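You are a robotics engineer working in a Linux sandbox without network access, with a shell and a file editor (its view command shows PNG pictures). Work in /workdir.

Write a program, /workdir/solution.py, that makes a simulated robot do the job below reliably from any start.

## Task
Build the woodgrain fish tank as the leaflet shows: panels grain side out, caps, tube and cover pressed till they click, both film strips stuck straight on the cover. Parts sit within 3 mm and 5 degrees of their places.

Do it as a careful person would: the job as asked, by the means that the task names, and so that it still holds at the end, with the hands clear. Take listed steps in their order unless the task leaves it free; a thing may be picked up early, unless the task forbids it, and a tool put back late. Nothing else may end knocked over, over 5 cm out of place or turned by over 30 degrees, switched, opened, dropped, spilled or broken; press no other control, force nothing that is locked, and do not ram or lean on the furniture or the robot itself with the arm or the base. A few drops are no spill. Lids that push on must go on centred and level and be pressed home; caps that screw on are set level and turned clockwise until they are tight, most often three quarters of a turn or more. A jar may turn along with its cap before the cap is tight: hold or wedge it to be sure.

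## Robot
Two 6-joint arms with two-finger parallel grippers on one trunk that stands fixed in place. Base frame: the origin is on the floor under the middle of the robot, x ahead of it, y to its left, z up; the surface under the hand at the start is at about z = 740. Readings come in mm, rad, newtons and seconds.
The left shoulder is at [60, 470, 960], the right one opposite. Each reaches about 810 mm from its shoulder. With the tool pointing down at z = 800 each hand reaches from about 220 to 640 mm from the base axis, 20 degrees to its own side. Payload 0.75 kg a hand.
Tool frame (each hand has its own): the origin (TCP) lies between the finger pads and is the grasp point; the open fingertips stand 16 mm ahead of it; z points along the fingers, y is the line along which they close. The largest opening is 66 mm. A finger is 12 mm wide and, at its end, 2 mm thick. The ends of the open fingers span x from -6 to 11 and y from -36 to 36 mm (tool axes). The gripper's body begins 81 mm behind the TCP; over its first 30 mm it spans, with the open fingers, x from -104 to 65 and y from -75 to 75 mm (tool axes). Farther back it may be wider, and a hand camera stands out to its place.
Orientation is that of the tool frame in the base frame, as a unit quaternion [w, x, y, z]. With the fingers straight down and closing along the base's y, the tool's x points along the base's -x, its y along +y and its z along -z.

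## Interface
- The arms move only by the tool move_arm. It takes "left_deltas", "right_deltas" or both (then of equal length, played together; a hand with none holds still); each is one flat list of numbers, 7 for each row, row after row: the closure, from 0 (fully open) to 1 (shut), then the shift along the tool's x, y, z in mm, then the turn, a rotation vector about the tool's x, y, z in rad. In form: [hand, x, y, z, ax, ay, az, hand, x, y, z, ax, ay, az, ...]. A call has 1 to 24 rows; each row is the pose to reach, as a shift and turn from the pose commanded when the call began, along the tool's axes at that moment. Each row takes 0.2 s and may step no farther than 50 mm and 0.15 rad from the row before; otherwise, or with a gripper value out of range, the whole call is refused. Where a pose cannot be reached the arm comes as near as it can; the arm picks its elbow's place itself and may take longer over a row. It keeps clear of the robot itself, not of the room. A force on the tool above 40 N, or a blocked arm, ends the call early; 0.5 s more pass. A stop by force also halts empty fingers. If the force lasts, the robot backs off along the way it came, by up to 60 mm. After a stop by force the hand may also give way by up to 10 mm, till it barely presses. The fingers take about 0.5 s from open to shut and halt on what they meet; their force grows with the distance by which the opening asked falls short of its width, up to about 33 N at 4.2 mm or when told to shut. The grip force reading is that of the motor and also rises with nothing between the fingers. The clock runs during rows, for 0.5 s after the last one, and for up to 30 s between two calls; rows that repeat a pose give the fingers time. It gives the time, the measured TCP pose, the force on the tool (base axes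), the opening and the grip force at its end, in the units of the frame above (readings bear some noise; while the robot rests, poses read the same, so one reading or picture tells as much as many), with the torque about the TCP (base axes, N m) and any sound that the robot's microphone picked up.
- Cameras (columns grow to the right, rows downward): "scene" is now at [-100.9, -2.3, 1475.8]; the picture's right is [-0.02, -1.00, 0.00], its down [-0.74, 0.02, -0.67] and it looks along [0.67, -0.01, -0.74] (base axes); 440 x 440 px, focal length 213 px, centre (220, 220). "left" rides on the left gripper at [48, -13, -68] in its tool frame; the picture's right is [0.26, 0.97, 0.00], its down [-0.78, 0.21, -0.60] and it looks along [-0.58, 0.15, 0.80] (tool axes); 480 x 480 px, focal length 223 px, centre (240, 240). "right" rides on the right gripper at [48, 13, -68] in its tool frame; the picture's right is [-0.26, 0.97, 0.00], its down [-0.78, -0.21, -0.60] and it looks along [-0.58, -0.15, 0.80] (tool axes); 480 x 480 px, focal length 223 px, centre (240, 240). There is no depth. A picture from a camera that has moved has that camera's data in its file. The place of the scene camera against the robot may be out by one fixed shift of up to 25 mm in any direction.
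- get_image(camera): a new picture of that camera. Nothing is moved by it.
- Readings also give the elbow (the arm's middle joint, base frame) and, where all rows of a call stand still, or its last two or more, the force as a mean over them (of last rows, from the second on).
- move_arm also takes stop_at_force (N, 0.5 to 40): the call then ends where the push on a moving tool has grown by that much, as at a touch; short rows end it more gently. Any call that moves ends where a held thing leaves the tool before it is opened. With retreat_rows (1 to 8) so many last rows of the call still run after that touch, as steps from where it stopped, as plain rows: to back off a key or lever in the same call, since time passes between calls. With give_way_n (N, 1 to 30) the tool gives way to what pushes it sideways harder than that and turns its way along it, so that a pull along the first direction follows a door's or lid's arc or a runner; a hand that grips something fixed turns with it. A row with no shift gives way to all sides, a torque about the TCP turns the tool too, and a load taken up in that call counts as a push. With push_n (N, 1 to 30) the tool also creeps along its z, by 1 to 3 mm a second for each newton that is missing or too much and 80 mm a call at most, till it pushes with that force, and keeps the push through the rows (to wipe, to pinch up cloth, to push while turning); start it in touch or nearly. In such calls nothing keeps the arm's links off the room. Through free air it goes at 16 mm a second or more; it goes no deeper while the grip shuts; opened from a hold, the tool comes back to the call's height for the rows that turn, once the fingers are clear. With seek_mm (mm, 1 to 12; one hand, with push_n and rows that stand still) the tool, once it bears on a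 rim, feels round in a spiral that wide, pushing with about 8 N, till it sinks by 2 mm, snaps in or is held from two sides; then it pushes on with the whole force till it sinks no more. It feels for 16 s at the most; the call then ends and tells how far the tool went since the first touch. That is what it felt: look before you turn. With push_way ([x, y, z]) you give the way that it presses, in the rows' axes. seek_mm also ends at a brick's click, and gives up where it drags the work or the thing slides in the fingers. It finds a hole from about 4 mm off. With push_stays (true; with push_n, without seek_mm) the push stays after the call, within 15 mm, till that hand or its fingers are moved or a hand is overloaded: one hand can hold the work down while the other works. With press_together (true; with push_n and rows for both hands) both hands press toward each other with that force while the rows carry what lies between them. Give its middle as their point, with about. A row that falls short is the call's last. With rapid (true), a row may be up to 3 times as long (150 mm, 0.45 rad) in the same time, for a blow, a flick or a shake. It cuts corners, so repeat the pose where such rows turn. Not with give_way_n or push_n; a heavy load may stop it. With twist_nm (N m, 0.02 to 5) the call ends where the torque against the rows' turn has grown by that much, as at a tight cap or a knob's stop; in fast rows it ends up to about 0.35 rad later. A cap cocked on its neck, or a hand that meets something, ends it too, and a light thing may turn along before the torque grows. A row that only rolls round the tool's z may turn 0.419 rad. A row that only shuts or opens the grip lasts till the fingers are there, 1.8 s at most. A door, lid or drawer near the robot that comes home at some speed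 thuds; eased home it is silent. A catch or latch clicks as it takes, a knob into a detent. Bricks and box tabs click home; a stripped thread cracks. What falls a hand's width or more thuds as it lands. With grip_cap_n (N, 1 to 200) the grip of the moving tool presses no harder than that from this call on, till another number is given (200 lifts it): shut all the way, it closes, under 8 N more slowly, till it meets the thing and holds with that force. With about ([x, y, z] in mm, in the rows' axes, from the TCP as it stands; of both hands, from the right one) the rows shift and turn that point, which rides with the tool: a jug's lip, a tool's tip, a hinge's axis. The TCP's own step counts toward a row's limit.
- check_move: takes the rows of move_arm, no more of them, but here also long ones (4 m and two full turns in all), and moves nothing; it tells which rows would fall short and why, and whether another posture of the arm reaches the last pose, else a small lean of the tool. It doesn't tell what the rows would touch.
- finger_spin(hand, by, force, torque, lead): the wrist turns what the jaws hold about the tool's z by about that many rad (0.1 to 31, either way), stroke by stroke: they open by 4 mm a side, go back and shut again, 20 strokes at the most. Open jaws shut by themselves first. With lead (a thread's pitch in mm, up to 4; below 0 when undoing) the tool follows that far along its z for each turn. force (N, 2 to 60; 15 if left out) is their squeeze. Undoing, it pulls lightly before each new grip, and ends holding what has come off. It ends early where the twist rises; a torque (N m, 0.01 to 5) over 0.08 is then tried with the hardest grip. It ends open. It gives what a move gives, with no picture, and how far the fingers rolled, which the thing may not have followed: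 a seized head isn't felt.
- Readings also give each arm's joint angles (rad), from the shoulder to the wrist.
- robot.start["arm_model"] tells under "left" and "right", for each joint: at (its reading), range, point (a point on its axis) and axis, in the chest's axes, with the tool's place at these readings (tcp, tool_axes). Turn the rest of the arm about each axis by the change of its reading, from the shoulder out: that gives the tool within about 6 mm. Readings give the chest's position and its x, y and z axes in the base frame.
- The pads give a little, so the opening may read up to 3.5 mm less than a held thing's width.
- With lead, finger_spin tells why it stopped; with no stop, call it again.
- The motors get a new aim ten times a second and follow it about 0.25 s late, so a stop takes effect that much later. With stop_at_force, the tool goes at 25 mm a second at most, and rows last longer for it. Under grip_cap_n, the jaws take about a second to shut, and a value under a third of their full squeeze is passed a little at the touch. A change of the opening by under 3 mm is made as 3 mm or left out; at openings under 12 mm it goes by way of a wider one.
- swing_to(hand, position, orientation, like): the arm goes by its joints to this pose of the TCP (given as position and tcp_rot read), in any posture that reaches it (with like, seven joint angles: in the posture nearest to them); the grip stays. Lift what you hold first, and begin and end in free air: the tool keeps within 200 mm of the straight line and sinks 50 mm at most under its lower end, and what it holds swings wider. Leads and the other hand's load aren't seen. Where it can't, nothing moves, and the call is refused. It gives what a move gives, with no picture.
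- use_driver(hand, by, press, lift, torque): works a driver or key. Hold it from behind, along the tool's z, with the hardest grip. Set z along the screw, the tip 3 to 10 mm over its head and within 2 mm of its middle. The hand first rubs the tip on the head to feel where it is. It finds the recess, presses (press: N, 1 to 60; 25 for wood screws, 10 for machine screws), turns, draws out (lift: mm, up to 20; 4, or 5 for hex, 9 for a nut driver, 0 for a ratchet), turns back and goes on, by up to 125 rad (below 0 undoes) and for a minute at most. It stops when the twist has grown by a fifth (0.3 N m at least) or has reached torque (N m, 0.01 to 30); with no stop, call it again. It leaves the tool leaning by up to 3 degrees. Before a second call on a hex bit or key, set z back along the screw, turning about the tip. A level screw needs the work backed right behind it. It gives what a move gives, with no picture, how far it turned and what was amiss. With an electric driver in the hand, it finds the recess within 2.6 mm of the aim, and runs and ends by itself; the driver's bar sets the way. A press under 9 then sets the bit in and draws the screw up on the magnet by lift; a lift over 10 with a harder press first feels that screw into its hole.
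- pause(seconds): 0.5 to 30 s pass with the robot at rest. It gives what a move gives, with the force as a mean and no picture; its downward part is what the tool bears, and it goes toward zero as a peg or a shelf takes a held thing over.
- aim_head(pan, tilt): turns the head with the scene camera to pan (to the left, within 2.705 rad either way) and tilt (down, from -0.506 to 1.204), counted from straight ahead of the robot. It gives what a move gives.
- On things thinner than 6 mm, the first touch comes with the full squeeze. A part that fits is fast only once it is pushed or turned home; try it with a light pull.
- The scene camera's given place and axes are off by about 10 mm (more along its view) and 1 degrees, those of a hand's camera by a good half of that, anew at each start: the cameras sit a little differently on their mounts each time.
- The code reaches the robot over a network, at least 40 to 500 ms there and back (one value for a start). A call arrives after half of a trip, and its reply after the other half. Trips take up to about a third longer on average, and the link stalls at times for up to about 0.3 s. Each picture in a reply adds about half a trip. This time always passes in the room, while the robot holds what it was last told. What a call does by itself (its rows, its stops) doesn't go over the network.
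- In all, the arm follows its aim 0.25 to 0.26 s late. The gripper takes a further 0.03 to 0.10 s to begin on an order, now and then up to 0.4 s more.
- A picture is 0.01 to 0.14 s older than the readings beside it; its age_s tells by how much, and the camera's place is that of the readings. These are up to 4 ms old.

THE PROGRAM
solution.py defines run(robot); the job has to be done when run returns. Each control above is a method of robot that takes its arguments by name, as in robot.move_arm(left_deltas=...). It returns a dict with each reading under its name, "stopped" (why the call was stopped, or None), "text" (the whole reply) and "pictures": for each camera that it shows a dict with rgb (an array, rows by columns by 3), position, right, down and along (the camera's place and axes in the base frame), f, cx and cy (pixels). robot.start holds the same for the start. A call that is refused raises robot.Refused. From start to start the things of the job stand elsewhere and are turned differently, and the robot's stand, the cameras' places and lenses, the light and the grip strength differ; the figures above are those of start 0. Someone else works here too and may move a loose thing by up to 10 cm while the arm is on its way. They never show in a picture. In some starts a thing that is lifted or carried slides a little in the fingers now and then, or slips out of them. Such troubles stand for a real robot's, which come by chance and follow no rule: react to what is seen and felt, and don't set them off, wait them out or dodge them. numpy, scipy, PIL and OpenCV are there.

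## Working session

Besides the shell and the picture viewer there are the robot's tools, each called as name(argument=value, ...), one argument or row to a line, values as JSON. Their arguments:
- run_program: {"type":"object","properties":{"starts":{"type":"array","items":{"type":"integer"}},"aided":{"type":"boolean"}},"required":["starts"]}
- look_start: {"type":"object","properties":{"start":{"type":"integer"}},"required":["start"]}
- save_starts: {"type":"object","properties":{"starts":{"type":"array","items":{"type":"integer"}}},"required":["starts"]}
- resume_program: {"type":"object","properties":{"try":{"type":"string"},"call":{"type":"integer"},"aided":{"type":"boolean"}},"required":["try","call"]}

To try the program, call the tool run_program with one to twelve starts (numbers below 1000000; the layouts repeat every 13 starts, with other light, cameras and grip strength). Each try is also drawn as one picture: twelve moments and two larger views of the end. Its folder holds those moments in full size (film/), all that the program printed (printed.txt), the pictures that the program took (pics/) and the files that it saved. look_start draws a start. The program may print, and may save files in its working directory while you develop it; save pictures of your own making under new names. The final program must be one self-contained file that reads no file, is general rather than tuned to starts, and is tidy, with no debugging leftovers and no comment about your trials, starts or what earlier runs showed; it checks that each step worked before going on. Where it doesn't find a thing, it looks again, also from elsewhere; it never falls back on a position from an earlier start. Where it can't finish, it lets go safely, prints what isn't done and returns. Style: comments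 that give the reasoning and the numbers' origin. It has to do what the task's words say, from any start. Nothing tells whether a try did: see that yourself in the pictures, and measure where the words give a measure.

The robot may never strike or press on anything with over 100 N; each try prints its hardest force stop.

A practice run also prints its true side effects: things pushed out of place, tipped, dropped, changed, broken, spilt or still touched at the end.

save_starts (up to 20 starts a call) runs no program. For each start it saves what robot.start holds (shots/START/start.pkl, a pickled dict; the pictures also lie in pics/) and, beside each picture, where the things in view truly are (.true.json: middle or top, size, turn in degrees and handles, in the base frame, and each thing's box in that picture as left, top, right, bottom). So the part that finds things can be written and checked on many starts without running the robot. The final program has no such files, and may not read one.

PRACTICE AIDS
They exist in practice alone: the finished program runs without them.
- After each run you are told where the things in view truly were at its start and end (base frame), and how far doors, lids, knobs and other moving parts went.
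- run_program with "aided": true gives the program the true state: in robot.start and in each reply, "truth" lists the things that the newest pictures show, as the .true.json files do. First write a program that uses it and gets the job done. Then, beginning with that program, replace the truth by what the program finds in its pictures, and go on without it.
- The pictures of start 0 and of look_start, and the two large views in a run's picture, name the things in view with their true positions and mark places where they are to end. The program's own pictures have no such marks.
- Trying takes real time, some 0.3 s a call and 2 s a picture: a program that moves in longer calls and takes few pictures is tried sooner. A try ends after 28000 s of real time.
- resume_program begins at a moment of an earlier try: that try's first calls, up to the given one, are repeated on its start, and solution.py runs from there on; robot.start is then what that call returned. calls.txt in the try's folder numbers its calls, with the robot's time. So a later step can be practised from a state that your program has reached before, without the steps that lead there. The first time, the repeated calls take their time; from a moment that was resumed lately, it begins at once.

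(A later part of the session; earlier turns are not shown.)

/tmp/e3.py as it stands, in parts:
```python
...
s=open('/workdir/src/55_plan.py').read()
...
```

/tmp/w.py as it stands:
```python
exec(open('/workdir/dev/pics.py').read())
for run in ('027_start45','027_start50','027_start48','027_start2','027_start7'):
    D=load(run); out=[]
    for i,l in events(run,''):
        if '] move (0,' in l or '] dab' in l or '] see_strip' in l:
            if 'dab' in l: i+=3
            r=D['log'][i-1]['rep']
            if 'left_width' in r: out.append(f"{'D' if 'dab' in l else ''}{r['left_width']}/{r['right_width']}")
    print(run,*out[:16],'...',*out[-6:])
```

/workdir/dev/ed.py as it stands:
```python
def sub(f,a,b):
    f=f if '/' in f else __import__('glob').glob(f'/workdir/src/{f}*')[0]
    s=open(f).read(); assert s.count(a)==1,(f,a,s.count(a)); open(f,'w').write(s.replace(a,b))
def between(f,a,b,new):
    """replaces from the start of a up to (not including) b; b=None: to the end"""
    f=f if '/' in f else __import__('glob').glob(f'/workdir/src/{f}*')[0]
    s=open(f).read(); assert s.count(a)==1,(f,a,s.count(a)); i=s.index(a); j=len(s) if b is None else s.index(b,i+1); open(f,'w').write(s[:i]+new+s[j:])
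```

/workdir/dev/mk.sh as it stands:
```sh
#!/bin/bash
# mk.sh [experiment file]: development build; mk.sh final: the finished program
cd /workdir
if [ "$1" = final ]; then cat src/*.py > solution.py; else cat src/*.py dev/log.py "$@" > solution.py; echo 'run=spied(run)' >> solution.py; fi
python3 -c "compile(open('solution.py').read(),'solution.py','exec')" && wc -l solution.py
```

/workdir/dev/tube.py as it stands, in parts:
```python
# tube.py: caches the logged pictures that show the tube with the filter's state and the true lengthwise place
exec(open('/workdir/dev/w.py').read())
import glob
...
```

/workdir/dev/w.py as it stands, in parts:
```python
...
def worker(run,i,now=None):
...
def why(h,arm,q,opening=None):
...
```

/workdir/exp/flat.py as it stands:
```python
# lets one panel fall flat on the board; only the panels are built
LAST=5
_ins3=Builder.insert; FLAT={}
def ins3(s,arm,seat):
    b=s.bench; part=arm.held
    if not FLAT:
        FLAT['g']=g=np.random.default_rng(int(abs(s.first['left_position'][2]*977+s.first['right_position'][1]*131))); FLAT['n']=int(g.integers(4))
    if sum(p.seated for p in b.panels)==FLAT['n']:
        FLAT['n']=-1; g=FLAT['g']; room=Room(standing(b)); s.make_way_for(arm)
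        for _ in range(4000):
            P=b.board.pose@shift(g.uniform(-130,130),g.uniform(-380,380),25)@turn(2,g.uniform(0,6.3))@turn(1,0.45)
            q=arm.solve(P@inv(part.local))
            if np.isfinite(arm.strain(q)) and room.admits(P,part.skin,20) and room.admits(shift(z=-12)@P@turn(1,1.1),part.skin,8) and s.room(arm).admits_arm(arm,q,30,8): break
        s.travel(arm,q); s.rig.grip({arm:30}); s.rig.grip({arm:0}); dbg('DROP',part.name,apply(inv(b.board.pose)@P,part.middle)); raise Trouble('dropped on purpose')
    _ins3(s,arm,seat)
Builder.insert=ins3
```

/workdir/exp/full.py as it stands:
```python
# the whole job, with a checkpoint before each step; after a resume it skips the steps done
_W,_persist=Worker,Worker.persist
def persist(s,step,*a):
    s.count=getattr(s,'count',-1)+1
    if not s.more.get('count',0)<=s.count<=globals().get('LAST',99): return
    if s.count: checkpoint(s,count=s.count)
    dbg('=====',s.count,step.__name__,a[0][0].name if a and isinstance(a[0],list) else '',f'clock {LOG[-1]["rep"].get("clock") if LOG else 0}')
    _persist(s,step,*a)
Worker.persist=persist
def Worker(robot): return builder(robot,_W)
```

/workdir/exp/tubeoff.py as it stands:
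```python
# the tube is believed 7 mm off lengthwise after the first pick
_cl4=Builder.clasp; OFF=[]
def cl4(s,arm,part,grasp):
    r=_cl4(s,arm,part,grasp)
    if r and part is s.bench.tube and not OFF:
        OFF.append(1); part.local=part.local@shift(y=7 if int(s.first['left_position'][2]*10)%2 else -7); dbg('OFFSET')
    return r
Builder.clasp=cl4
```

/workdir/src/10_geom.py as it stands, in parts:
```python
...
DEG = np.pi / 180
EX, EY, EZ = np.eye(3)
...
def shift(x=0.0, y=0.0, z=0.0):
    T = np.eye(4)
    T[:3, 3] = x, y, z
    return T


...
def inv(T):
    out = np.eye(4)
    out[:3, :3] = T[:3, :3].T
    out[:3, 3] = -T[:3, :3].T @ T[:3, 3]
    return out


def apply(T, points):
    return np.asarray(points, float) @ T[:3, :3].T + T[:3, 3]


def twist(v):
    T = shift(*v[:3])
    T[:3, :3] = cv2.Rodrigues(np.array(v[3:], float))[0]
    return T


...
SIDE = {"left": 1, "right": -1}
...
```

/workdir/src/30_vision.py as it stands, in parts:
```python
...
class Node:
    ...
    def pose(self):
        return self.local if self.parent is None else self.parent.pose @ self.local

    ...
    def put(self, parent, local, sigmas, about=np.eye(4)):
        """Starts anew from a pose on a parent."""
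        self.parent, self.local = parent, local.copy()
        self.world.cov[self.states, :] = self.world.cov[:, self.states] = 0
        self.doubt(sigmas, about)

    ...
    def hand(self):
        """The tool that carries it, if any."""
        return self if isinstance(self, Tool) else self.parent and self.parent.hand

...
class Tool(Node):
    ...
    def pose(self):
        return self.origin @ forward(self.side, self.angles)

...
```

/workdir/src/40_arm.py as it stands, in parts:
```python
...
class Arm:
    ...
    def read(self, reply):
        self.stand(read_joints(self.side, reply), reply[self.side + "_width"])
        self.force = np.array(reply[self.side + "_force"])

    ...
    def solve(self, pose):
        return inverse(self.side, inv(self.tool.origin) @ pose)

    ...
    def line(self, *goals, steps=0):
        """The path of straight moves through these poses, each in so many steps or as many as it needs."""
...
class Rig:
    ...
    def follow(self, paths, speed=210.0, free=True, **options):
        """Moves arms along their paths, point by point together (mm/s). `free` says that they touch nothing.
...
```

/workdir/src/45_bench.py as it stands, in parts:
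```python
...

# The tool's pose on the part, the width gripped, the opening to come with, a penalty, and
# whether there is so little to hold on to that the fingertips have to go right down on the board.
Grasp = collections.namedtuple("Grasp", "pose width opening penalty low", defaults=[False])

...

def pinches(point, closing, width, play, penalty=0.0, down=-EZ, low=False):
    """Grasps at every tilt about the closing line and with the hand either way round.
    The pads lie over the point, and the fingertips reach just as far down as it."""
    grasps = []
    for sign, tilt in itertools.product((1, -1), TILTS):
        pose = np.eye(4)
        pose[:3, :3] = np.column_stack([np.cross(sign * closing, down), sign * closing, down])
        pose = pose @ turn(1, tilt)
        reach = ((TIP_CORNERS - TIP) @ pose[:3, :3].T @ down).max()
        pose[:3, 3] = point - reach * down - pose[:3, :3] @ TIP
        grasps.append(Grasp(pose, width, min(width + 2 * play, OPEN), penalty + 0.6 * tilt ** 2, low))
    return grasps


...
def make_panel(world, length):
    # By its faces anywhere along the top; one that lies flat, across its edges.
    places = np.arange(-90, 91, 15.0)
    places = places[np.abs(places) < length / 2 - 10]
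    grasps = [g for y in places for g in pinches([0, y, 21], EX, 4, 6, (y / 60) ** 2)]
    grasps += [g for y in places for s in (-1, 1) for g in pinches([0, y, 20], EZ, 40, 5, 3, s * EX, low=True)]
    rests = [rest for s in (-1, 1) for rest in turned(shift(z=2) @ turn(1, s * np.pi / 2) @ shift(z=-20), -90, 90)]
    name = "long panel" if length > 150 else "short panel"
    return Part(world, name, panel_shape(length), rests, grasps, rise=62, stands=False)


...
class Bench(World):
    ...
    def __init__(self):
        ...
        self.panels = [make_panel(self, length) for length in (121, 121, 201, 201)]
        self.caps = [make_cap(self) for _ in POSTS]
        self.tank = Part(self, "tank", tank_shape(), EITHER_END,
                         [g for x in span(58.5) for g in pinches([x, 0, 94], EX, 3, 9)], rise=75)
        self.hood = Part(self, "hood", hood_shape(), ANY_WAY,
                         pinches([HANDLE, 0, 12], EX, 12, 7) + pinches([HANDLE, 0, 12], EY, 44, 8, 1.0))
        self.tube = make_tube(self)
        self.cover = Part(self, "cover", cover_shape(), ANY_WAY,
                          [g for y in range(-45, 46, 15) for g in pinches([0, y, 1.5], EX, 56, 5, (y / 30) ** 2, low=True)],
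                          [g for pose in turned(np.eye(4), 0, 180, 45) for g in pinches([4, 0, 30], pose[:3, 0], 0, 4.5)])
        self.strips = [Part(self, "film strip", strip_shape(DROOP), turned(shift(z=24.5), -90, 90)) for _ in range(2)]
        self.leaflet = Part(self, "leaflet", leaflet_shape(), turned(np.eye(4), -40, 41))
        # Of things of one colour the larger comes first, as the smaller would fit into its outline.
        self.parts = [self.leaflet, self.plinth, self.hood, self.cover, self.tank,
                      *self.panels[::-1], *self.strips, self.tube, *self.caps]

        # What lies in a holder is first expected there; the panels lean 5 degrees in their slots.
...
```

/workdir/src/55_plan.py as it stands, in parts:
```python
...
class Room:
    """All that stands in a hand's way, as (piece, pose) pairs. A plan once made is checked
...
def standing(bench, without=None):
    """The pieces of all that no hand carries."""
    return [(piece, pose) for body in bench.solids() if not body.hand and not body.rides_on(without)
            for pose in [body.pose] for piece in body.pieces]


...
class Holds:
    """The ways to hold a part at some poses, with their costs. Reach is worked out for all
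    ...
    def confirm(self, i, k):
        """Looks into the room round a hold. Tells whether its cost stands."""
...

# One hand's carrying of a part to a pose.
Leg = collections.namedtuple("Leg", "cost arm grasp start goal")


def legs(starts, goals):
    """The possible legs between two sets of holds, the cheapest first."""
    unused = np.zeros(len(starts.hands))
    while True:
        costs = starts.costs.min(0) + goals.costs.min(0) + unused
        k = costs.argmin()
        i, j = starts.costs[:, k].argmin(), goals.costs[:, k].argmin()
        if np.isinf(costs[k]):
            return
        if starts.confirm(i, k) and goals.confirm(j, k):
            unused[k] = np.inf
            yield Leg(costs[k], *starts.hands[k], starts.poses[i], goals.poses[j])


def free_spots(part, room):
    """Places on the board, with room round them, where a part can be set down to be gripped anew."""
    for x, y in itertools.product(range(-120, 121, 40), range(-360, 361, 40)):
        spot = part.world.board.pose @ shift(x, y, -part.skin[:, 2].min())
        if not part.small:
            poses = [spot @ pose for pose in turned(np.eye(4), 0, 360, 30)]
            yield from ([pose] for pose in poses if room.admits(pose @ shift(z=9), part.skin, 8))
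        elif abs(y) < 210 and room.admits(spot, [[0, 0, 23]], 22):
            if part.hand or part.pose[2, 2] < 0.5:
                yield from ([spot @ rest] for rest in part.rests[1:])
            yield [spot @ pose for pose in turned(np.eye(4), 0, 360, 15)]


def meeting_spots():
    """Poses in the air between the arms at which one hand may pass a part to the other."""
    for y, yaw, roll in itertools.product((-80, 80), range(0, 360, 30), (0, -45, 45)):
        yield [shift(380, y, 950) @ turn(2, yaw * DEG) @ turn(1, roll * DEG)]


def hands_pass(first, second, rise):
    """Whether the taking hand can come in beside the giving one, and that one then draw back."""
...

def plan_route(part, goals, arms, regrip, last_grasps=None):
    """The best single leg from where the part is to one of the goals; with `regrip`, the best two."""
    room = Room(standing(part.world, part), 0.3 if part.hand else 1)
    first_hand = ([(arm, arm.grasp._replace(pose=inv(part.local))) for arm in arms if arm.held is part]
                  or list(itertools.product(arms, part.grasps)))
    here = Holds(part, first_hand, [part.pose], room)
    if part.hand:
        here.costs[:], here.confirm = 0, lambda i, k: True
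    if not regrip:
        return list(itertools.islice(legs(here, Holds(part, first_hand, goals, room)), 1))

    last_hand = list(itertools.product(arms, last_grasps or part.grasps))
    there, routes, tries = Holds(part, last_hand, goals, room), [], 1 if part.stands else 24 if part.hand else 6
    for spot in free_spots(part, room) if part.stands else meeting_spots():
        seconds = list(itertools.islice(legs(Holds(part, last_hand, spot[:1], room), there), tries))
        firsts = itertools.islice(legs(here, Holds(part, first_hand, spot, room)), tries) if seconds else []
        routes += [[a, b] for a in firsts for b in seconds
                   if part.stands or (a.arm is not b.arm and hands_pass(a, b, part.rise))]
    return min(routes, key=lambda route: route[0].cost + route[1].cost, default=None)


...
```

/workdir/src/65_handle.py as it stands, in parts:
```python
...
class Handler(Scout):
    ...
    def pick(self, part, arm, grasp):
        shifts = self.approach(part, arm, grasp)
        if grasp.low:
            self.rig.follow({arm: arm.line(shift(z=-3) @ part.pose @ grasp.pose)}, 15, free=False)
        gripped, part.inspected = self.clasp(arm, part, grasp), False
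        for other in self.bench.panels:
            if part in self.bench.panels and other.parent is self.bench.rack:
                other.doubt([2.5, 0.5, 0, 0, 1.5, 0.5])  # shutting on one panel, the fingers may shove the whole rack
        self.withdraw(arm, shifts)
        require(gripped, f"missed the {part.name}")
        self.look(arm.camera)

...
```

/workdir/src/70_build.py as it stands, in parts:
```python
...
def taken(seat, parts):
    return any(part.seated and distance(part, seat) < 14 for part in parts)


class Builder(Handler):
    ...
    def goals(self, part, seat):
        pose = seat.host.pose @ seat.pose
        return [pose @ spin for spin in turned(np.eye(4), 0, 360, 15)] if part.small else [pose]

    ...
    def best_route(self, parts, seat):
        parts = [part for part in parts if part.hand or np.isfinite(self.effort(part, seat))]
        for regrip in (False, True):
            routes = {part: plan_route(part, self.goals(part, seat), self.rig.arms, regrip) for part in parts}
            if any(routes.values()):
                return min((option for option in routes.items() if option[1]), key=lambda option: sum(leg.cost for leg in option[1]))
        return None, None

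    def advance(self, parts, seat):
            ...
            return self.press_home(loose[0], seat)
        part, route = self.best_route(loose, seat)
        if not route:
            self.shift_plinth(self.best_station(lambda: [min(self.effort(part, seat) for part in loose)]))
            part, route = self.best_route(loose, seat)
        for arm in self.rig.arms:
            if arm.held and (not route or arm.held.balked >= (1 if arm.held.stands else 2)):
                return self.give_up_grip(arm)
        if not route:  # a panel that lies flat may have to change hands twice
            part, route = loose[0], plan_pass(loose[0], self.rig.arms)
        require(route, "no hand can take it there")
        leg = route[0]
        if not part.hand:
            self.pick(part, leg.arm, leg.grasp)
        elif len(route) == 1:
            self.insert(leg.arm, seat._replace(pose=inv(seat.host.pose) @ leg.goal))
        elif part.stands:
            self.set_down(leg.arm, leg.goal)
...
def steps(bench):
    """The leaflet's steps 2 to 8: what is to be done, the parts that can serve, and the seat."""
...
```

```bash
cd /workdir && cat > /tmp/e9.py <<'EOF'
exec(open('/workdir/dev/ed.py').read())
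between('55','# One hand\'s carrying of a part','def free_spots','''# One hand's carrying of a part to a pose.
Leg = collections.namedtuple("Leg", "cost arm grasp start goal")


def overhang(grasp):
    """How far out toward the part's +y end the palm stands."""
    return grasp.pose[1, 3] - 100 * grasp.pose[1, 2]


def legs(starts, goals, end=0):
    """The possible legs between two sets of holds, the cheapest first. With an `end`
    (1 or -1), only those that leave the other end of the part free."""
    unused = np.array([np.inf if end * overhang(grasp) < -25 else 0.0 for _, grasp in starts.hands])
    while True:
        costs = starts.costs.min(0) + goals.costs.min(0) + unused
        k = costs.argmin()
        i, j = starts.costs[:, k].argmin(), goals.costs[:, k].argmin()
        if np.isinf(costs[k]):
            return
        if starts.confirm(i, k) and goals.confirm(j, k):
            unused[k] = np.inf
            yield Leg(costs[k], *starts.hands[k], starts.poses[i], goals.poses[j])


''')
between('55','def plan_route(',None,'''def plan_route(part, goals, arms, regrip, last_hands=None):
    """The best single leg from where the part is to one of the goals; with `regrip`, the best two."""
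    room, any_hands = Room(standing(part.world, part), 0.3 if part.hand else 1), list(itertools.product(arms, part.grasps))
    first_hands = [(arm, arm.grasp._replace(pose=inv(part.local))) for arm in arms if arm.held is part] or any_hands
    here = Holds(part, first_hands, [part.pose], room)
    if part.hand:
        here.costs[:], here.confirm = 0, lambda i, k: True
    if not regrip:
        return list(itertools.islice(legs(here, Holds(part, first_hands, goals, room)), 1))

    there, routes = Holds(part, last_hands or any_hands, goals, room), []
    spots, ends, tries = (free_spots(part, room), [0], 1) if part.stands else (meeting_spots(), [1, -1], 18 if part.hand else 6)
    for spot, end in itertools.product(spots, ends):
        seconds = list(itertools.islice(legs(Holds(part, there.hands, spot[:1], room), there, end), tries))
        firsts = itertools.islice(legs(here, Holds(part, first_hands, spot, room), -end), tries) if seconds else []
        routes += [[a, b] for a in firsts for b in seconds
                   if part.stands or (a.arm is not b.arm and hands_pass(a, b, part.rise))]
    return min(routes, key=lambda route: route[0].cost + route[1].cost, default=None)


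def plan_pass(panel, arms):
    """The two legs by which a panel gets to the other hand. That one keeps its palm well out over an end,
    so that there is room to pass it back. Given the choice, each hand takes the end that it needs at the
    short panels' seats: with the grain toward the robot, that is the end on the other hand's side."""
    hands = [(arm, grasp) for arm in arms for grasp in panel.grasps
             if abs(overhang(grasp)) > 78 and (panel.hand or overhang(grasp) * SIDE[arm.side] < 0)]
    return plan_route(panel, sum(meeting_spots(), []), arms, True, hands)


''')
sub('70','''        if not route:  # a panel that lies flat may have to change hands twice
''','''        if not route and loose[0] in self.bench.panels:  # one that lies flat may have to change hands twice
''')
EOF
python /tmp/e9.py; dev/mk.sh exp/flat.py exp/full.py; cat > /tmp/t5.py <<'EOF'
exec(open('/workdir/dev/w.py').read())
f=lambda l:(l.arm.side[0],round(float(l.cost),1),l.grasp.pose[:3,3].round().tolist(),l.grasp.pose[:3,2].round(1).tolist())
for run,i,L in (('041_start145',166,[-99,378,2,-72,67,68]),('041_start147',109,[-120,146,-1,-56,-70,-61]),('041_start148',147,[-87,132,4,-43,-85,-42]),('041_start146',105,[-87,122,-1,-44,-77,-47])):
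    h=worker(run,i); b=h.bench; p=next(p for p in b.panels if not p.found); p.found=True; p.parent=b.board; p.local=twist(np.array(L)*[1,1,1,DEG,DEG,DEG])
    name,parts,seat=next(s for s in steps(b) if p in s[1] and not taken(s[2],s[1])); t=time.time()
    print(run,name,apply(p.local,p.middle),p.local[:3,0])
    for n in range(4):
        r=h.best_route([p],seat)[1]; tag='route'
        if not r: r=plan_pass(p,h.rig.arms); tag='pass'
        print('  ',tag,r and [f(l) for l in r],round(time.time()-t))
        if not r or tag=='route': break
        for a in h.rig.arms: a.held=None
        a=r[1].arm; p.put(a.tool,inv(r[1].grasp.pose),[1]*6); a.held,a.grasp=p,r[1].grasp
    if not r:
        room=Room(standing(b,p)); hands=[(a,g) for a in h.rig.arms for g in p.grasps]; H=Holds(p,hands,[p.pose],room)
        for k in [k for k in np.argsort(H.strains[0]) if np.isfinite(H.strains[0,k]) and hands[k][1].width==40][:6]:
            a,g=hands[k]; print('  ',a.side,g.pose[:3,3].round(),g.pose[:3,2],[w for w in why(h,a,a.solve(p.pose@g.pose),g.opening+2) if w[1]!=p.name][:2])
EOF
python /tmp/t5.py; grep -n "TROUBLE\|clasp" runs/041_start147/dbg.txt | sed -n '8,40p' | cut -c1-110
```

```text
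2730 solution.py
041_start145 the left panel [-99.5 398.    1.8] [ 0. -0. -1.]
   pass [('l', 3.7, [-14.0, -5.0, 20.0], [1.0, 0.0, 0.0]), ('r', 0.9, [0.0, 53.0, 33.0], [0.0, -0.5, -0.9])] 7
   route [('r', 0.4, [0.0, 53.0, 33.0], [0.0, -0.5, -0.9]), ('l', 0.4, [0.0, -15.0, 38.0], [0.0, 0.5, -0.9])] 12
041_start147 the front panel [-124.6  165.4    1. ] [ 0.  -0.1  1. ]
   pass [('l', 3.1, [13.0, -54.0, 20.0], [-1.0, -0.1, 0.0]), ('r', 0.4, [0.0, 24.0, 32.0], [0.0, -0.6, -0.8])] 15
   pass [('r', 0.2, [0.0, 24.0, 32.0], [0.0, -0.6, -0.8]), ('l', 0.4, [0.0, -30.0, 38.0], [0.0, 0.5, -0.9])] 29
   pass [('l', 0.2, [0.0, -30.0, 38.0], [0.0, 0.5, -0.9]), ('r', 0.4, [0.0, 24.0, 32.0], [0.0, -0.6, -0.8])] 45
   pass [('r', 0.2, [0.0, 24.0, 32.0], [0.0, -0.6, -0.8]), ('l', 0.4, [0.0, -30.0, 38.0], [0.0, 0.5, -0.9])] 61
041_start148 the left panel [-98.7 148.2   3.2] [-0.  0.  1.]
   pass [('l', 3.3, [13.0, -39.0, 20.0], [-1.0, -0.1, 0.0]), ('r', 0.4, [0.0, 24.0, 32.0], [0.0, -0.6, -0.8])] 10
   route [('r', 0.2, [0.0, 24.0, 32.0], [0.0, -0.6, -0.8]), ('l', 2.5, [0.0, -30.0, 38.0], [0.0, 0.5, -0.9])] 15
041_start146 the front panel [-97.2 139.1   0.6] [ 0.  -0.1  1. ]
   pass None 4
   left [ 14. -95.  20.] [-1.  0.  0.] [(-2.2, 'film strip', [15, 39, -13]), (-0.9, 'board', [10, 26, 14])]
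   left [ 14. -85.  20.] [-1.  0.  0.] [(-1.9, 'film strip', [-9, -26, -10]), (-0.9, 'board', [0, -26, 14])]
   left [ 14. -80.  20.] [-1.  0.  0.] [(-2.2, 'film strip', [5, 38, -13]), (-1.0, 'board', [10, 26, 14])]
   left [ 14. -70.  20.] [-1.  0.  0.] [(-2.2, 'film strip', [5, -38, -13]), (-1.0, 'board', [0, -26, 14])]
   left [ 14. -65.  20.] [-1.  0.  0.] [(-2.0, 'film strip', [-9, 26, -10]), (-1.1, 'board', [10, 26, 14])]
   left [ 14. -55.  20.] [-1.  0.  0.] [(-2.0, 'film strip', [7, -29, -11]), (-1.1, 'board', [0, -26, 14])]
101:[139] clasp True width 38.9 off [-0.1  0.  -3.   0.   0.   0. ] 
113:[151] clasp True width 2.7 off [1.  0.  0.9 0.  0.3 0. ] 
123:[163] clasp True width 2.7 off [-0.1  0.  -0.7  0.  -0.1  0. ] 
133:[172] clasp True width 2.7 off [ 0.7  0.   0.4  0.  -0.   0. ] 
143:[182] clasp True width 2.7 off [-1.   0.   0.1  0.  -0.2  0. ] 
153:[194] clasp True width 2.7 off [-0.6  0.  -0.2  0.  -0.2  0. ] 
163:[203] clasp True width 2.7 off [ 0.3  0.   0.4  0.  -0.1  0. ] 
173:[213] clasp True width 3.0 off [-0.2  0.   1.2  0.  -0.2  0. ] 
183:[222] clasp True width 2.7 off [0.3 0.  0.8 0.  0.3 0. ] 
194:[234] clasp True width 3.0 off [0.1 0.  0.4 0.  0.1 0. ] 
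204:[245] clasp True width 2.7 off [-1.2  0.  -0.1  0.  -0.1  0. ] 2s
214:[255] clasp True width 2.7 off [ 0.3  0.  -0.5  0.  -0.   0. ] 
224:[266] clasp True width 2.7 off [ 0.5  0.  -0.   0.  -0.   0. ] 2s
234:[275] clasp True width 2.7 off [-0.6  0.   0.7  0.   0.   0. ] 
244:[285] clasp True width 2.7 off [ 0.4  0.  -0.2  0.   0.1  0. ] 
254:[298] clasp True width 2.7 off [0.1 0.  0.6 0.  0.1 0. ] 
264:[311] clasp True width 2.7 off [-0.3  0.  -0.   0.  -0.1  0. ] 
274:[324] clasp True width 2.7 off [-0.2  0.  -0.2  0.  -0.   0. ] 2s
285:[339] clasp False width 15.9 off [-93.5  -2.6   4.1  -2.3  34.3   0.7] 3s
286:[340] TROUBLE the other hand missed the long panel
296:[351] clasp False width 15.9 off [ -90.4   -2.5    5.9  -94.    -3.7 -153.1] 3s
297:[352] TROUBLE the other hand missed the long panel
308:[365] clasp False width 15.9 off [-118.8   -7.    -5.1   -4.7   53.3    1.2] 3s
309:[366] TROUBLE the other hand missed the long panel
319:[377] clasp False width 50.5 off [-147.5    4.9   -1.    84.8    9.4   19. ] 3s
320:[378] TROUBLE the other hand missed the long panel
335:[396] clasp False width 49.7 off [-132.7    5.8    0.6   84.8    9.3   19.1] 3s
336:[397] TROUBLE the other hand missed the long panel
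351:[413] clasp False width 50.2 off [-117.8    6.7    2.4   84.8    9.3   19.1] 3s
352:[414] TROUBLE the other hand missed the long panel
353:[415] TROUBLE the other hand missed the long panel
```

```bash
cd /workdir && sed -n '274,322p' runs/041_start147/dbg.txt | cut -c1-170 | grep -v "plan_route long panel  \|shift_pl\|best_st"; sed -n '323,354p' runs/041_start147/dbg.txt | cut -c1-170 | grep -v "plan_route long panel  \|shift_pl\|best_st" | tail -12; awk '$1+0>=324 && $1+0<=352' runs/041_start147/calls.txt | cut -c1-130 | head -30
```

```text
[324] clasp True width 2.7 off [-0.2  0.  -0.2  0.  -0.   0. ] 2s
[327] plan_route long panel right 0.4 at [ 0. 44. 37.] dir [ 0.  -0.4 -0.9] to [380. -80. 950.] + left 0.8 at [  0. -53.  33.] dir [ 0.   0.5 -0.9] to [380.  80. 950.] 4s
[327] hand_over
[331]   look l 0.96/746 long panel* 0.89/165
[334]   look l 0.74/507 long panel* 0.02/129
[339] clasp False width 15.9 off [-93.5  -2.6   4.1  -2.3  34.3   0.7] 3s
[340] TROUBLE the other hand missed the long panel
[341] plan_route long panel right 0.6 at [ 1. 41. 30.] dir [-0.  -0.1 -1. ] to [380.  80. 950.] + left 1.3 at [  0. -50.  36.] dir [ 0.   0.9 -0.5] to [380.  80. 950.] 4s
[341] hand_over
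[346]   look l 0.97/227 long panel* 0.00/1
[351] clasp False width 15.9 off [ -90.4   -2.5    5.9  -94.    -3.7 -153.1] 3s
[352] TROUBLE the other hand missed the long panel
[353] plan_route long panel right 0.4 at [ 0. 41. 37.] dir [-0.  -0.1 -1. ] to [380.  80. 950.] + left 1.8 at [  0. -69.  28.] dir [ 0.   0.9 -0.5] to [380.  80. 950.] 4s
[353] hand_over
[358]   look l 0.96/750 long panel* 0.76/63
[360]   look l 0.84/927 finger* 0.60/15 long panel* 0.08/128
[365] clasp False width 15.9 off [-118.8   -7.    -5.1   -4.7   53.3    1.2] 3s
[366] TROUBLE the other hand missed the long panel
[367] plan_route long panel right 1.1 at [ 0. 50. 37.] dir [-0.1  0.1 -1. ] to [380.  80. 950.] + left 3.1 at [ 13. -97.  20.] dir [-1.   0.3  0. ] to [380.  80. 950.] 4s
[367] hand_over
[371]   look l 0.70/513 plinth 0.69/75 long panel* 0.03/100 film strip 0.53/38 cap(LOST) 0.20/15
[377] clasp False width 50.5 off [-147.5    4.9   -1.    84.8    9.4   19. ] 3s
[378] TROUBLE the other hand missed the long panel
[379] search
[381]   look s 0.97/347 long panel* 0.00/1
[398] search
[400]   look s 0.97/352 long panel* 0.00/1
[403]   look l 0.98/843 long panel* 0.00/0
[405]   look l 1.00/600 long panel* 0.00/0
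[406] find cap True [-109.  -91.    0.    0.    0.   -1.] 
[406] plan_route long panel right 1.1 at [ 0. 50. 37.] dir [-0.1  0.1 -1. ] to [380.  80. 950.] + left 3.1 at [ 13. -67.  20.] dir [-1.   0.3  0. ] to [380.  80. 950.] 4s
[406] hand_over
[409]   look l 0.70/614 plinth 0.63/87 long panel* 0.03/113 film strip 0.52/66 cap(LOST) 0.29/14
[413] clasp False width 50.2 off [-117.8    6.7    2.4   84.8    9.3   19.1] 3s
[414] TROUBLE the other hand missed the long panel
[415] TROUBLE the other hand missed the long panel
[415] checkpoint
324 1123.7 s move_arm
325 1125.5 s move_arm
326 1127.9 s move_arm
327 1132.8 s move_arm
328 1151.7 s move_arm
329 1155.3 s move_arm
330 1157.3 s move_arm
331 1157.6 s get_image
332 1160.1 s move_arm
333 1163.2 s move_arm
334 1163.5 s get_image
335 1166.5 s move_arm
336 1168.1 s move_arm
337 1169.7 s move_arm
338 1171.5 s move_arm
339 1173.3 s move_arm
340 1175.7 s move_arm
341 1179.3 s move_arm
342 1198.5 s move_arm
343 1203.0 s move_arm
344 1207.5 s move_arm
345 1209.5 s move_arm
346 1209.8 s get_image
347 1212.1 s move_arm
348 1214.6 s move_arm
349 1216.2 s move_arm
350 1218.0 s move_arm
351 1219.8 s move_arm
352 1222.2 s move_arm
```

```bash
cd /workdir && cat > /tmp/e10.py <<'EOF'
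exec(open('/workdir/dev/ed.py').read())
sub('45','''# The tool's pose on the part, the width gripped, the opening to come with, a penalty, and
# whether there is so little to hold on to that the fingertips have to go right down on the board.
Grasp = collections.namedtuple("Grasp", "pose width opening penalty low", defaults=[False])''','''# The tool's pose on the part, the width gripped, the opening to come with, and a penalty. Where there is
# little to hold on to, the hand sinks by some mm more before it shuts, till the fingertips are on the board.
Grasp = collections.namedtuple("Grasp", "pose width opening penalty sink", defaults=[0])''')
sub('45','down=-EZ, low=False):','down=-EZ, sink=0):')
sub('45','tilt ** 2, low))','tilt ** 2, sink))')
sub('45','pinches([0, y, 20], EZ, 40, 5, 3, s * EX, low=True)]','pinches([-s, y, 20], EZ, 40, 5, 3, s * EX, sink=4.5)]')
sub('45','(y / 30) ** 2, low=True)]','(y / 30) ** 2, sink=3)]')
sub('65','''        if grasp.low:
            self.rig.follow({arm: arm.line(shift(z=-3) @''','''        if grasp.sink:
            self.rig.follow({arm: arm.line(shift(z=-grasp.sink) @''')
EOF
python /tmp/e10.py; sed -i 's/^LAST=5/LAST=99/' exp/flat.py; dev/mk.sh exp/flat.py exp/tubeoff.py exp/full.py; grep -c . runs/041_start149/dbg.txt; grep -n "TROUBLE\|DROP" runs/041_start149/dbg.txt | head -3
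```

```text
2738 solution.py
131
46:[62] TROUBLE out of reach
```

run_program(
  starts=[150,151,152,153,154,155],
  aided=true,
)

```text
start 150: the program ran to its end; ended at 1065 s after 534 calls; force stops 1, the hardest at 57 N; side effects: aq tube is still touched; picture: runs/042_start150/film.png
truly, at the start (base frame, mm): fish tank plinth middle [531.0, 50.0, 777.0], turned -94.0 degrees; long woodgrain panel middle [394.0, 330.0, 777.0], turned -90.0 degrees; long woodgrain panel middle [432.0, 330.0, 777.0], turned -90.0 degrees; short woodgrain panel middle [318.0, 330.0, 777.0], turned -90.0 degrees; short woodgrain panel middle [356.0, 330.0, 777.0], turned -90.0 degrees; small clear tank middle [537.0, 320.0, 809.0], turned -90.0 degrees; small tank hood middle [572.0, -307.0, 764.0], turned -83.0 degrees; small woodgrain film strip middle [310.0, 50.0, 772.0], turned -90.0 degrees; small woodgrain film strip middle [365.0, 50.0, 772.0], turned -90.0 degrees; corner cap middle [276.0, -162.0, 758.0], turned -51.0 degrees; corner cap middle [478.0, -156.0, 758.0], turned 42.0 degrees; corner cap middle [544.0, -163.0, 758.0], turned 115.0 degrees; corner cap middle [501.0, -98.0, 758.0], turned -176.0 degrees; lamp tube middle [335.0, -250.0, 768.0], turned -90.0 degrees; light cover middle [417.0, -250.0, 764.0], turned -90.0 degrees; waxed film block middle [338.0, 50.0, 761.0], turned -90.0 degrees
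truly, at the end (base frame, mm): fish tank plinth middle [479.0, 39.0, 777.0], turned -89.0 degrees; long woodgrain panel middle [545.0, 41.0, 777.0], turned 91.0 degrees; long woodgrain panel middle [412.0, 36.0, 777.0], turned -89.0 degrees; small clear tank middle [478.0, 38.0, 817.0], turned -89.0 degrees; small tank hood middle [478.0, 37.0, 887.0], turned -89.0 degrees; small woodgrain film strip middle [310.0, 50.0, 772.0], turned -90.0 degrees; small woodgrain film strip middle [365.0, 50.0, 772.0], turned -90.0 degrees; corner cap middle [543.0, 148.0, 807.0], turned 69.0 degrees; lamp tube middle [511.0, 34.0, 956.0], turned -91.0 degrees; light cover middle [417.0, -250.0, 764.0], turned -90.0 degrees; green project board middle [445.0, 49.0, 744.0], turned -90.0 degrees; waxed film block middle [337.0, 50.0, 761.0], turned -90.0 degrees; woodgrain fish tank leaflet middle [757.0, 101.0, 873.0], turned -88.0 degrees; wooden panel stand middle [375.0, 331.0, 758.0], turned -90.0 degrees; wooden tube rest middle [335.0, -250.0, 761.0], turned -90.0 degrees
Gave up: no place to set down the tube. Not done: the tube, the cover, laying the film strip on the top, pressing the film strip on the top, laying the film strip on the slope, pressing the film strip on the slope.
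The right hand isn't put away: no place to set down the tube.
calls 534 pics 150 real 1466 in calls 1123

start 151: the program ran to its end; ended at 1541 s after 789 calls; force stops 1, the hardest at 40 N; side effects: none; picture: runs/042_start151/film.png
truly, at the start (base frame, mm): fish tank plinth middle [565.0, 31.0, 777.0], turned 88.0 degrees; long woodgrain panel middle [444.0, 330.0, 777.0], turned -90.0 degrees; long woodgrain panel middle [482.0, 330.0, 777.0], turned -90.0 degrees; short woodgrain panel middle [368.0, 330.0, 777.0], turned -90.0 degrees; short woodgrain panel middle [406.0, 330.0, 777.0], turned -90.0 degrees; small clear tank middle [587.0, 320.0, 809.0], turned -90.0 degrees; small tank hood middle [612.0, -297.0, 764.0], turned -96.0 degrees; small woodgrain film strip middle [360.0, 50.0, 772.0], turned -90.0 degrees; small woodgrain film strip middle [415.0, 50.0, 772.0], turned -90.0 degrees; corner cap middle [373.0, -40.0, 758.0], turned -10.0 degrees; corner cap middle [415.0, -102.0, 758.0], turned -90.0 degrees; corner cap middle [615.0, -139.0, 758.0], turned 172.0 degrees; corner cap middle [576.0, -116.0, 758.0], turned 153.0 degrees; lamp tube middle [385.0, -250.0, 768.0], turned -90.0 degrees; light cover middle [467.0, -250.0, 764.0], turned -90.0 degrees; waxed film block middle [388.0, 50.0, 761.0], turned -90.0 degrees
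truly, at the end (base frame, mm): fish tank plinth middle [521.0, 35.0, 777.0], turned 91.0 degrees; long woodgrain panel middle [454.0, 34.0, 777.0], turned -89.0 degrees; short woodgrain panel middle [522.0, -72.0, 777.0], turned 1.0 degrees; small clear tank middle [522.0, 35.0, 817.0], turned -89.0 degrees; small tank hood middle [523.0, 35.0, 887.0], turned -89.0 degrees; small woodgrain film strip middle [565.0, 34.0, 911.0], turned -89.0 degrees; small woodgrain film strip middle [535.0, 35.0, 900.0], turned -89.0 degrees; light cover middle [553.0, 35.0, 896.0], turned -89.0 degrees; wooden panel stand middle [426.0, 330.0, 758.0], turned -90.0 degrees; wooden tube rest middle [385.0, -250.0, 761.0], turned -90.0 degrees; folded teal t-shirt middle [529.0, -719.0, 769.0], turned -89.0 degrees
The fish tank is built.
calls 789 pics 210 real 2066 in calls 1773

start 152: the program ran to its end; ended at 1639 s after 772 calls; force stops 1, the hardest at 40 N; side effects: aq cover is still touched; aq film0 is still touched; picture: runs/042_start152/film.png
truly, at the start (base frame, mm): fish tank plinth middle [483.0, 58.0, 777.0], turned 87.0 degrees; long woodgrain panel middle [395.0, 324.0, 777.0], turned -90.0 degrees; long woodgrain panel middle [433.0, 324.0, 777.0], turned -90.0 degrees; short woodgrain panel middle [319.0, 324.0, 777.0], turned -90.0 degrees; short woodgrain panel middle [357.0, 324.0, 777.0], turned -90.0 degrees; small clear tank middle [538.0, 313.0, 809.0], turned -90.0 degrees; small tank hood middle [538.0, -257.0, 764.0], turned -90.0 degrees; small woodgrain film strip middle [309.0, 44.0, 772.0], turned -90.0 degrees; small woodgrain film strip middle [364.0, 44.0, 772.0], turned -90.0 degrees; corner cap middle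 [287.0, -153.0, 758.0], turned 79.0 degrees; corner cap middle [385.0, -129.0, 758.0], turned 89.0 degrees; corner cap middle [566.0, -88.0, 758.0], turned 179.0 degrees; corner cap middle [439.0, -131.0, 758.0], turned 167.0 degrees; lamp tube middle [333.0, -256.0, 768.0], turned -90.0 degrees; light cover middle [415.0, -256.0, 764.0], turned -90.0 degrees; wooden tube rest middle [333.0, -256.0, 761.0], turned -90.0 degrees
truly, at the end (base frame, mm): fish tank plinth middle [473.0, 33.0, 777.0], turned 99.0 degrees; long woodgrain panel middle [406.0, 23.0, 777.0], turned 99.0 degrees; long woodgrain panel middle [538.0, 44.0, 777.0], turned 99.0 degrees; short woodgrain panel middle [489.0, -73.0, 777.0], turned 9.0 degrees; short woodgrain panel middle [455.0, 139.0, 777.0], turned -171.0 degrees; small clear tank middle [472.0, 32.0, 817.0], turned -81.0 degrees; small tank hood middle [282.0, -475.0, 969.0], turned -85.0 degrees; small woodgrain film strip middle [325.0, -451.0, 1003.0], turned -89.0 degrees; small woodgrain film strip middle [364.0, 43.0, 772.0], turned -90.0 degrees; corner cap middle [522.0, 150.0, 807.0], turned -164.0 degrees; corner cap middle [557.0, -62.0, 807.0], turned 20.0 degrees; corner cap middle [389.0, 128.0, 807.0], turned -170.0 degrees; corner cap middle [423.0, -84.0, 807.0], turned 148.0 degrees; light cover middle [311.0, -464.0, 973.0], turned -85.0 degrees; wooden panel stand middle [376.0, 324.0, 758.0], turned -90.0 degrees; wooden tube rest middle [334.0, -256.0, 761.0], turned -91.0 degrees
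Gave up: no hand can take it there. Not done: laying the film strip on the top, pressing the film strip on the top, laying the film strip on the slope, pressing the film strip on the slope.
calls 772 pics 237 real 2378 in calls 1898

start 153: the program ran to its end; ended at 1006 s after 499 calls; force stops 0; side effects: aq tube is still touched; picture: runs/042_start153/film.png
truly, at the start (base frame, mm): fish tank plinth middle [500.0, 50.0, 777.0], turned -90.0 degrees; long woodgrain panel middle [394.0, 330.0, 777.0], turned -90.0 degrees; long woodgrain panel middle [432.0, 330.0, 777.0], turned -90.0 degrees; short woodgrain panel middle [318.0, 330.0, 777.0], turned -90.0 degrees; short woodgrain panel middle [356.0, 330.0, 777.0], turned -90.0 degrees; small clear tank middle [537.0, 320.0, 809.0], turned -90.0 degrees; small tank hood middle [590.0, -252.0, 764.0], turned -5.0 degrees; small woodgrain film strip middle [310.0, 50.0, 772.0], turned -90.0 degrees; small woodgrain film strip middle [365.0, 50.0, 772.0], turned -90.0 degrees; corner cap middle [286.0, -157.0, 758.0], turned 114.0 degrees; corner cap middle [426.0, -113.0, 758.0], turned -43.0 degrees; corner cap middle [525.0, -123.0, 758.0], turned 102.0 degrees; corner cap middle [471.0, -126.0, 758.0], turned 11.0 degrees; lamp tube middle [335.0, -250.0, 768.0], turned -90.0 degrees; light cover middle [417.0, -250.0, 764.0], turned -90.0 degrees; waxed film block middle [338.0, 50.0, 761.0], turned -90.0 degrees
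truly, at the end (base frame, mm): fish tank plinth middle [471.0, 33.0, 777.0], turned -92.0 degrees; long woodgrain panel middle [404.0, 34.0, 777.0], turned 88.0 degrees; small clear tank middle [471.0, 33.0, 817.0], turned -92.0 degrees; small tank hood middle [469.0, 32.0, 887.0], turned -92.0 degrees; small woodgrain film strip middle [310.0, 50.0, 772.0], turned -90.0 degrees; small woodgrain film strip middle [365.0, 50.0, 772.0], turned -90.0 degrees; corner cap middle [542.0, 139.0, 807.0], turned -146.0 degrees; corner cap middle [407.0, 142.0, 807.0], turned 79.0 degrees; corner cap middle [401.0, -73.0, 807.0], turned 18.0 degrees; lamp tube middle [504.0, 26.0, 956.0], turned -91.0 degrees; light cover middle [417.0, -250.0, 764.0], turned -90.0 degrees; green project board middle [445.0, 50.0, 744.0], turned -90.0 degrees; waxed film block middle [337.0, 50.0, 761.0], turned -90.0 degrees; woodgrain fish tank leaflet middle [774.0, 80.0, 873.0], turned -89.0 degrees; wooden panel stand middle [375.0, 330.0, 758.0], turned -90.0 degrees; wooden tube rest middle [336.0, -250.0, 761.0], turned -91.0 degrees
Gave up: no place to set down the tube. Not done: the tube, the cover, laying the film strip on the top, pressing the film strip on the top, laying the film strip on the slope, pressing the film strip on the slope.
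The right hand isn't put away: no place to set down the tube.
calls 499 pics 142 real 1283 in calls 1013

start 154: the program ran to its end; ended at 1651 s after 718 calls; force stops 0; side effects: none; picture: runs/042_start154/film.png
truly, at the start (base frame, mm): fish tank plinth middle [500.0, 50.0, 777.0], turned -90.0 degrees; long woodgrain panel middle [394.0, 330.0, 777.0], turned -90.0 degrees; long woodgrain panel middle [432.0, 330.0, 777.0], turned -90.0 degrees; short woodgrain panel middle [318.0, 330.0, 777.0], turned -90.0 degrees; short woodgrain panel middle [356.0, 330.0, 777.0], turned -90.0 degrees; small clear tank middle [537.0, 320.0, 809.0], turned -90.0 degrees; small tank hood middle [641.0, -266.0, 763.0], turned 5.0 degrees; small woodgrain film strip middle [310.0, 50.0, 772.0], turned -90.0 degrees; small woodgrain film strip middle [365.0, 50.0, 772.0], turned -90.0 degrees; corner cap middle [356.0, -74.0, 758.0], turned -114.0 degrees; corner cap middle [513.0, -93.0, 758.0], turned -157.0 degrees; corner cap middle [422.0, -114.0, 758.0], turned -76.0 degrees; corner cap middle [596.0, -125.0, 758.0], turned 163.0 degrees; lamp tube middle [335.0, -250.0, 768.0], turned -90.0 degrees; light cover middle [451.0, -264.0, 764.0], turned 101.0 degrees; waxed film block middle [338.0, 50.0, 761.0], turned -90.0 degrees
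truly, at the end (base frame, mm): fish tank plinth middle [479.0, 31.0, 777.0], turned -93.0 degrees; long woodgrain panel middle [413.0, 35.0, 777.0], turned -93.0 degrees; long woodgrain panel middle [546.0, 28.0, 777.0], turned 87.0 degrees; short woodgrain panel middle [474.0, -75.0, 777.0], turned -3.0 degrees; short woodgrain panel middle [485.0, 138.0, 777.0], turned 177.0 degrees; small clear tank middle [480.0, 30.0, 817.0], turned -93.0 degrees; small tank hood middle [480.0, 29.0, 887.0], turned -93.0 degrees; small woodgrain film strip middle [521.0, 28.0, 912.0], turned -93.0 degrees; small woodgrain film strip middle [493.0, 30.0, 900.0], turned -93.0 degrees; corner cap middle [417.0, 142.0, 807.0], turned 156.0 degrees; light cover middle [510.0, 28.0, 896.0], turned -93.0 degrees; wooden panel stand middle [374.0, 330.0, 758.0], turned -90.0 degrees; wooden tube rest middle [337.0, -250.0, 761.0], turned -92.0 degrees; folded teal t-shirt middle [479.0, -719.0, 769.0], turned -89.0 degrees; folded teal t-shirt middle [496.0, -714.0, 749.0], turned -91.0 degrees
The fish tank is built.
calls 718 pics 187 real 1999 in calls 1721

start 155: the program ran to its end; ended at 1433 s after 598 calls; force stops 0; side effects: aq hood is still touched; aq cover is still touched; picture: runs/042_start155/film.png
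truly, at the start (base frame, mm): fish tank plinth middle [550.0, 0.0, 777.0], turned -90.0 degrees; long woodgrain panel middle [444.0, 280.0, 777.0], turned -90.0 degrees; long woodgrain panel middle [482.0, 280.0, 777.0], turned -90.0 degrees; short woodgrain panel middle [368.0, 280.0, 777.0], turned -90.0 degrees; short woodgrain panel middle [406.0, 280.0, 777.0], turned -90.0 degrees; small clear tank middle [587.0, 270.0, 809.0], turned -90.0 degrees; small tank hood middle [669.0, -363.0, 764.0], turned -58.0 degrees; small woodgrain film strip middle [360.0, 0.0, 772.0], turned -90.0 degrees; small woodgrain film strip middle [415.0, 0.0, 772.0], turned -90.0 degrees; corner cap middle [329.0, -261.0, 758.0], turned 141.0 degrees; corner cap middle [397.0, -194.0, 758.0], turned -180.0 degrees; corner cap middle [393.0, -143.0, 758.0], turned -158.0 degrees; corner cap middle [631.0, -152.0, 758.0], turned -153.0 degrees; lamp tube middle [385.0, -300.0, 768.0], turned -90.0 degrees; light cover middle [467.0, -300.0, 764.0], turned -90.0 degrees; wooden tube rest middle [385.0, -300.0, 761.0], turned -90.0 degrees
truly, at the end (base frame, mm): fish tank plinth middle [522.0, -37.0, 777.0], turned -94.0 degrees; long woodgrain panel middle [588.0, -41.0, 777.0], turned 86.0 degrees; long woodgrain panel middle [454.0, -33.0, 777.0], turned 86.0 degrees; short woodgrain panel middle [528.0, 70.0, 777.0], turned 176.0 degrees; small clear tank middle [521.0, -36.0, 817.0], turned -94.0 degrees; small tank hood middle [523.0, -24.0, 890.0], turned -94.0 degrees; small woodgrain film strip middle [360.0, 0.0, 772.0], turned -90.0 degrees; small woodgrain film strip middle [415.0, 0.0, 772.0], turned -90.0 degrees; corner cap middle [596.0, 66.0, 807.0], turned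 -112.0 degrees; corner cap middle [447.0, -139.0, 807.0], turned -137.0 degrees; light cover middle [553.0, -39.0, 901.0], turned -94.0 degrees; green project board middle [495.0, 0.0, 744.0], turned -90.0 degrees; waxed film block middle [387.0, 0.0, 761.0], turned -90.0 degrees; woodgrain fish tank leaflet middle [803.0, 47.0, 873.0], turned -94.0 degrees; wooden tube rest middle [387.0, -300.0, 761.0], turned -90.0 degrees; wooden panel stand middle [424.0, 280.0, 758.0], turned -90.0 degrees
Gave up: no clear way. Not done: the cover, laying the film strip on the top, pressing the film strip on the top, laying the film strip on the slope, pressing the film strip on the slope.
The right hand isn't put away: no clear way.
calls 598 pics 172 real 1928 in calls 1521
```

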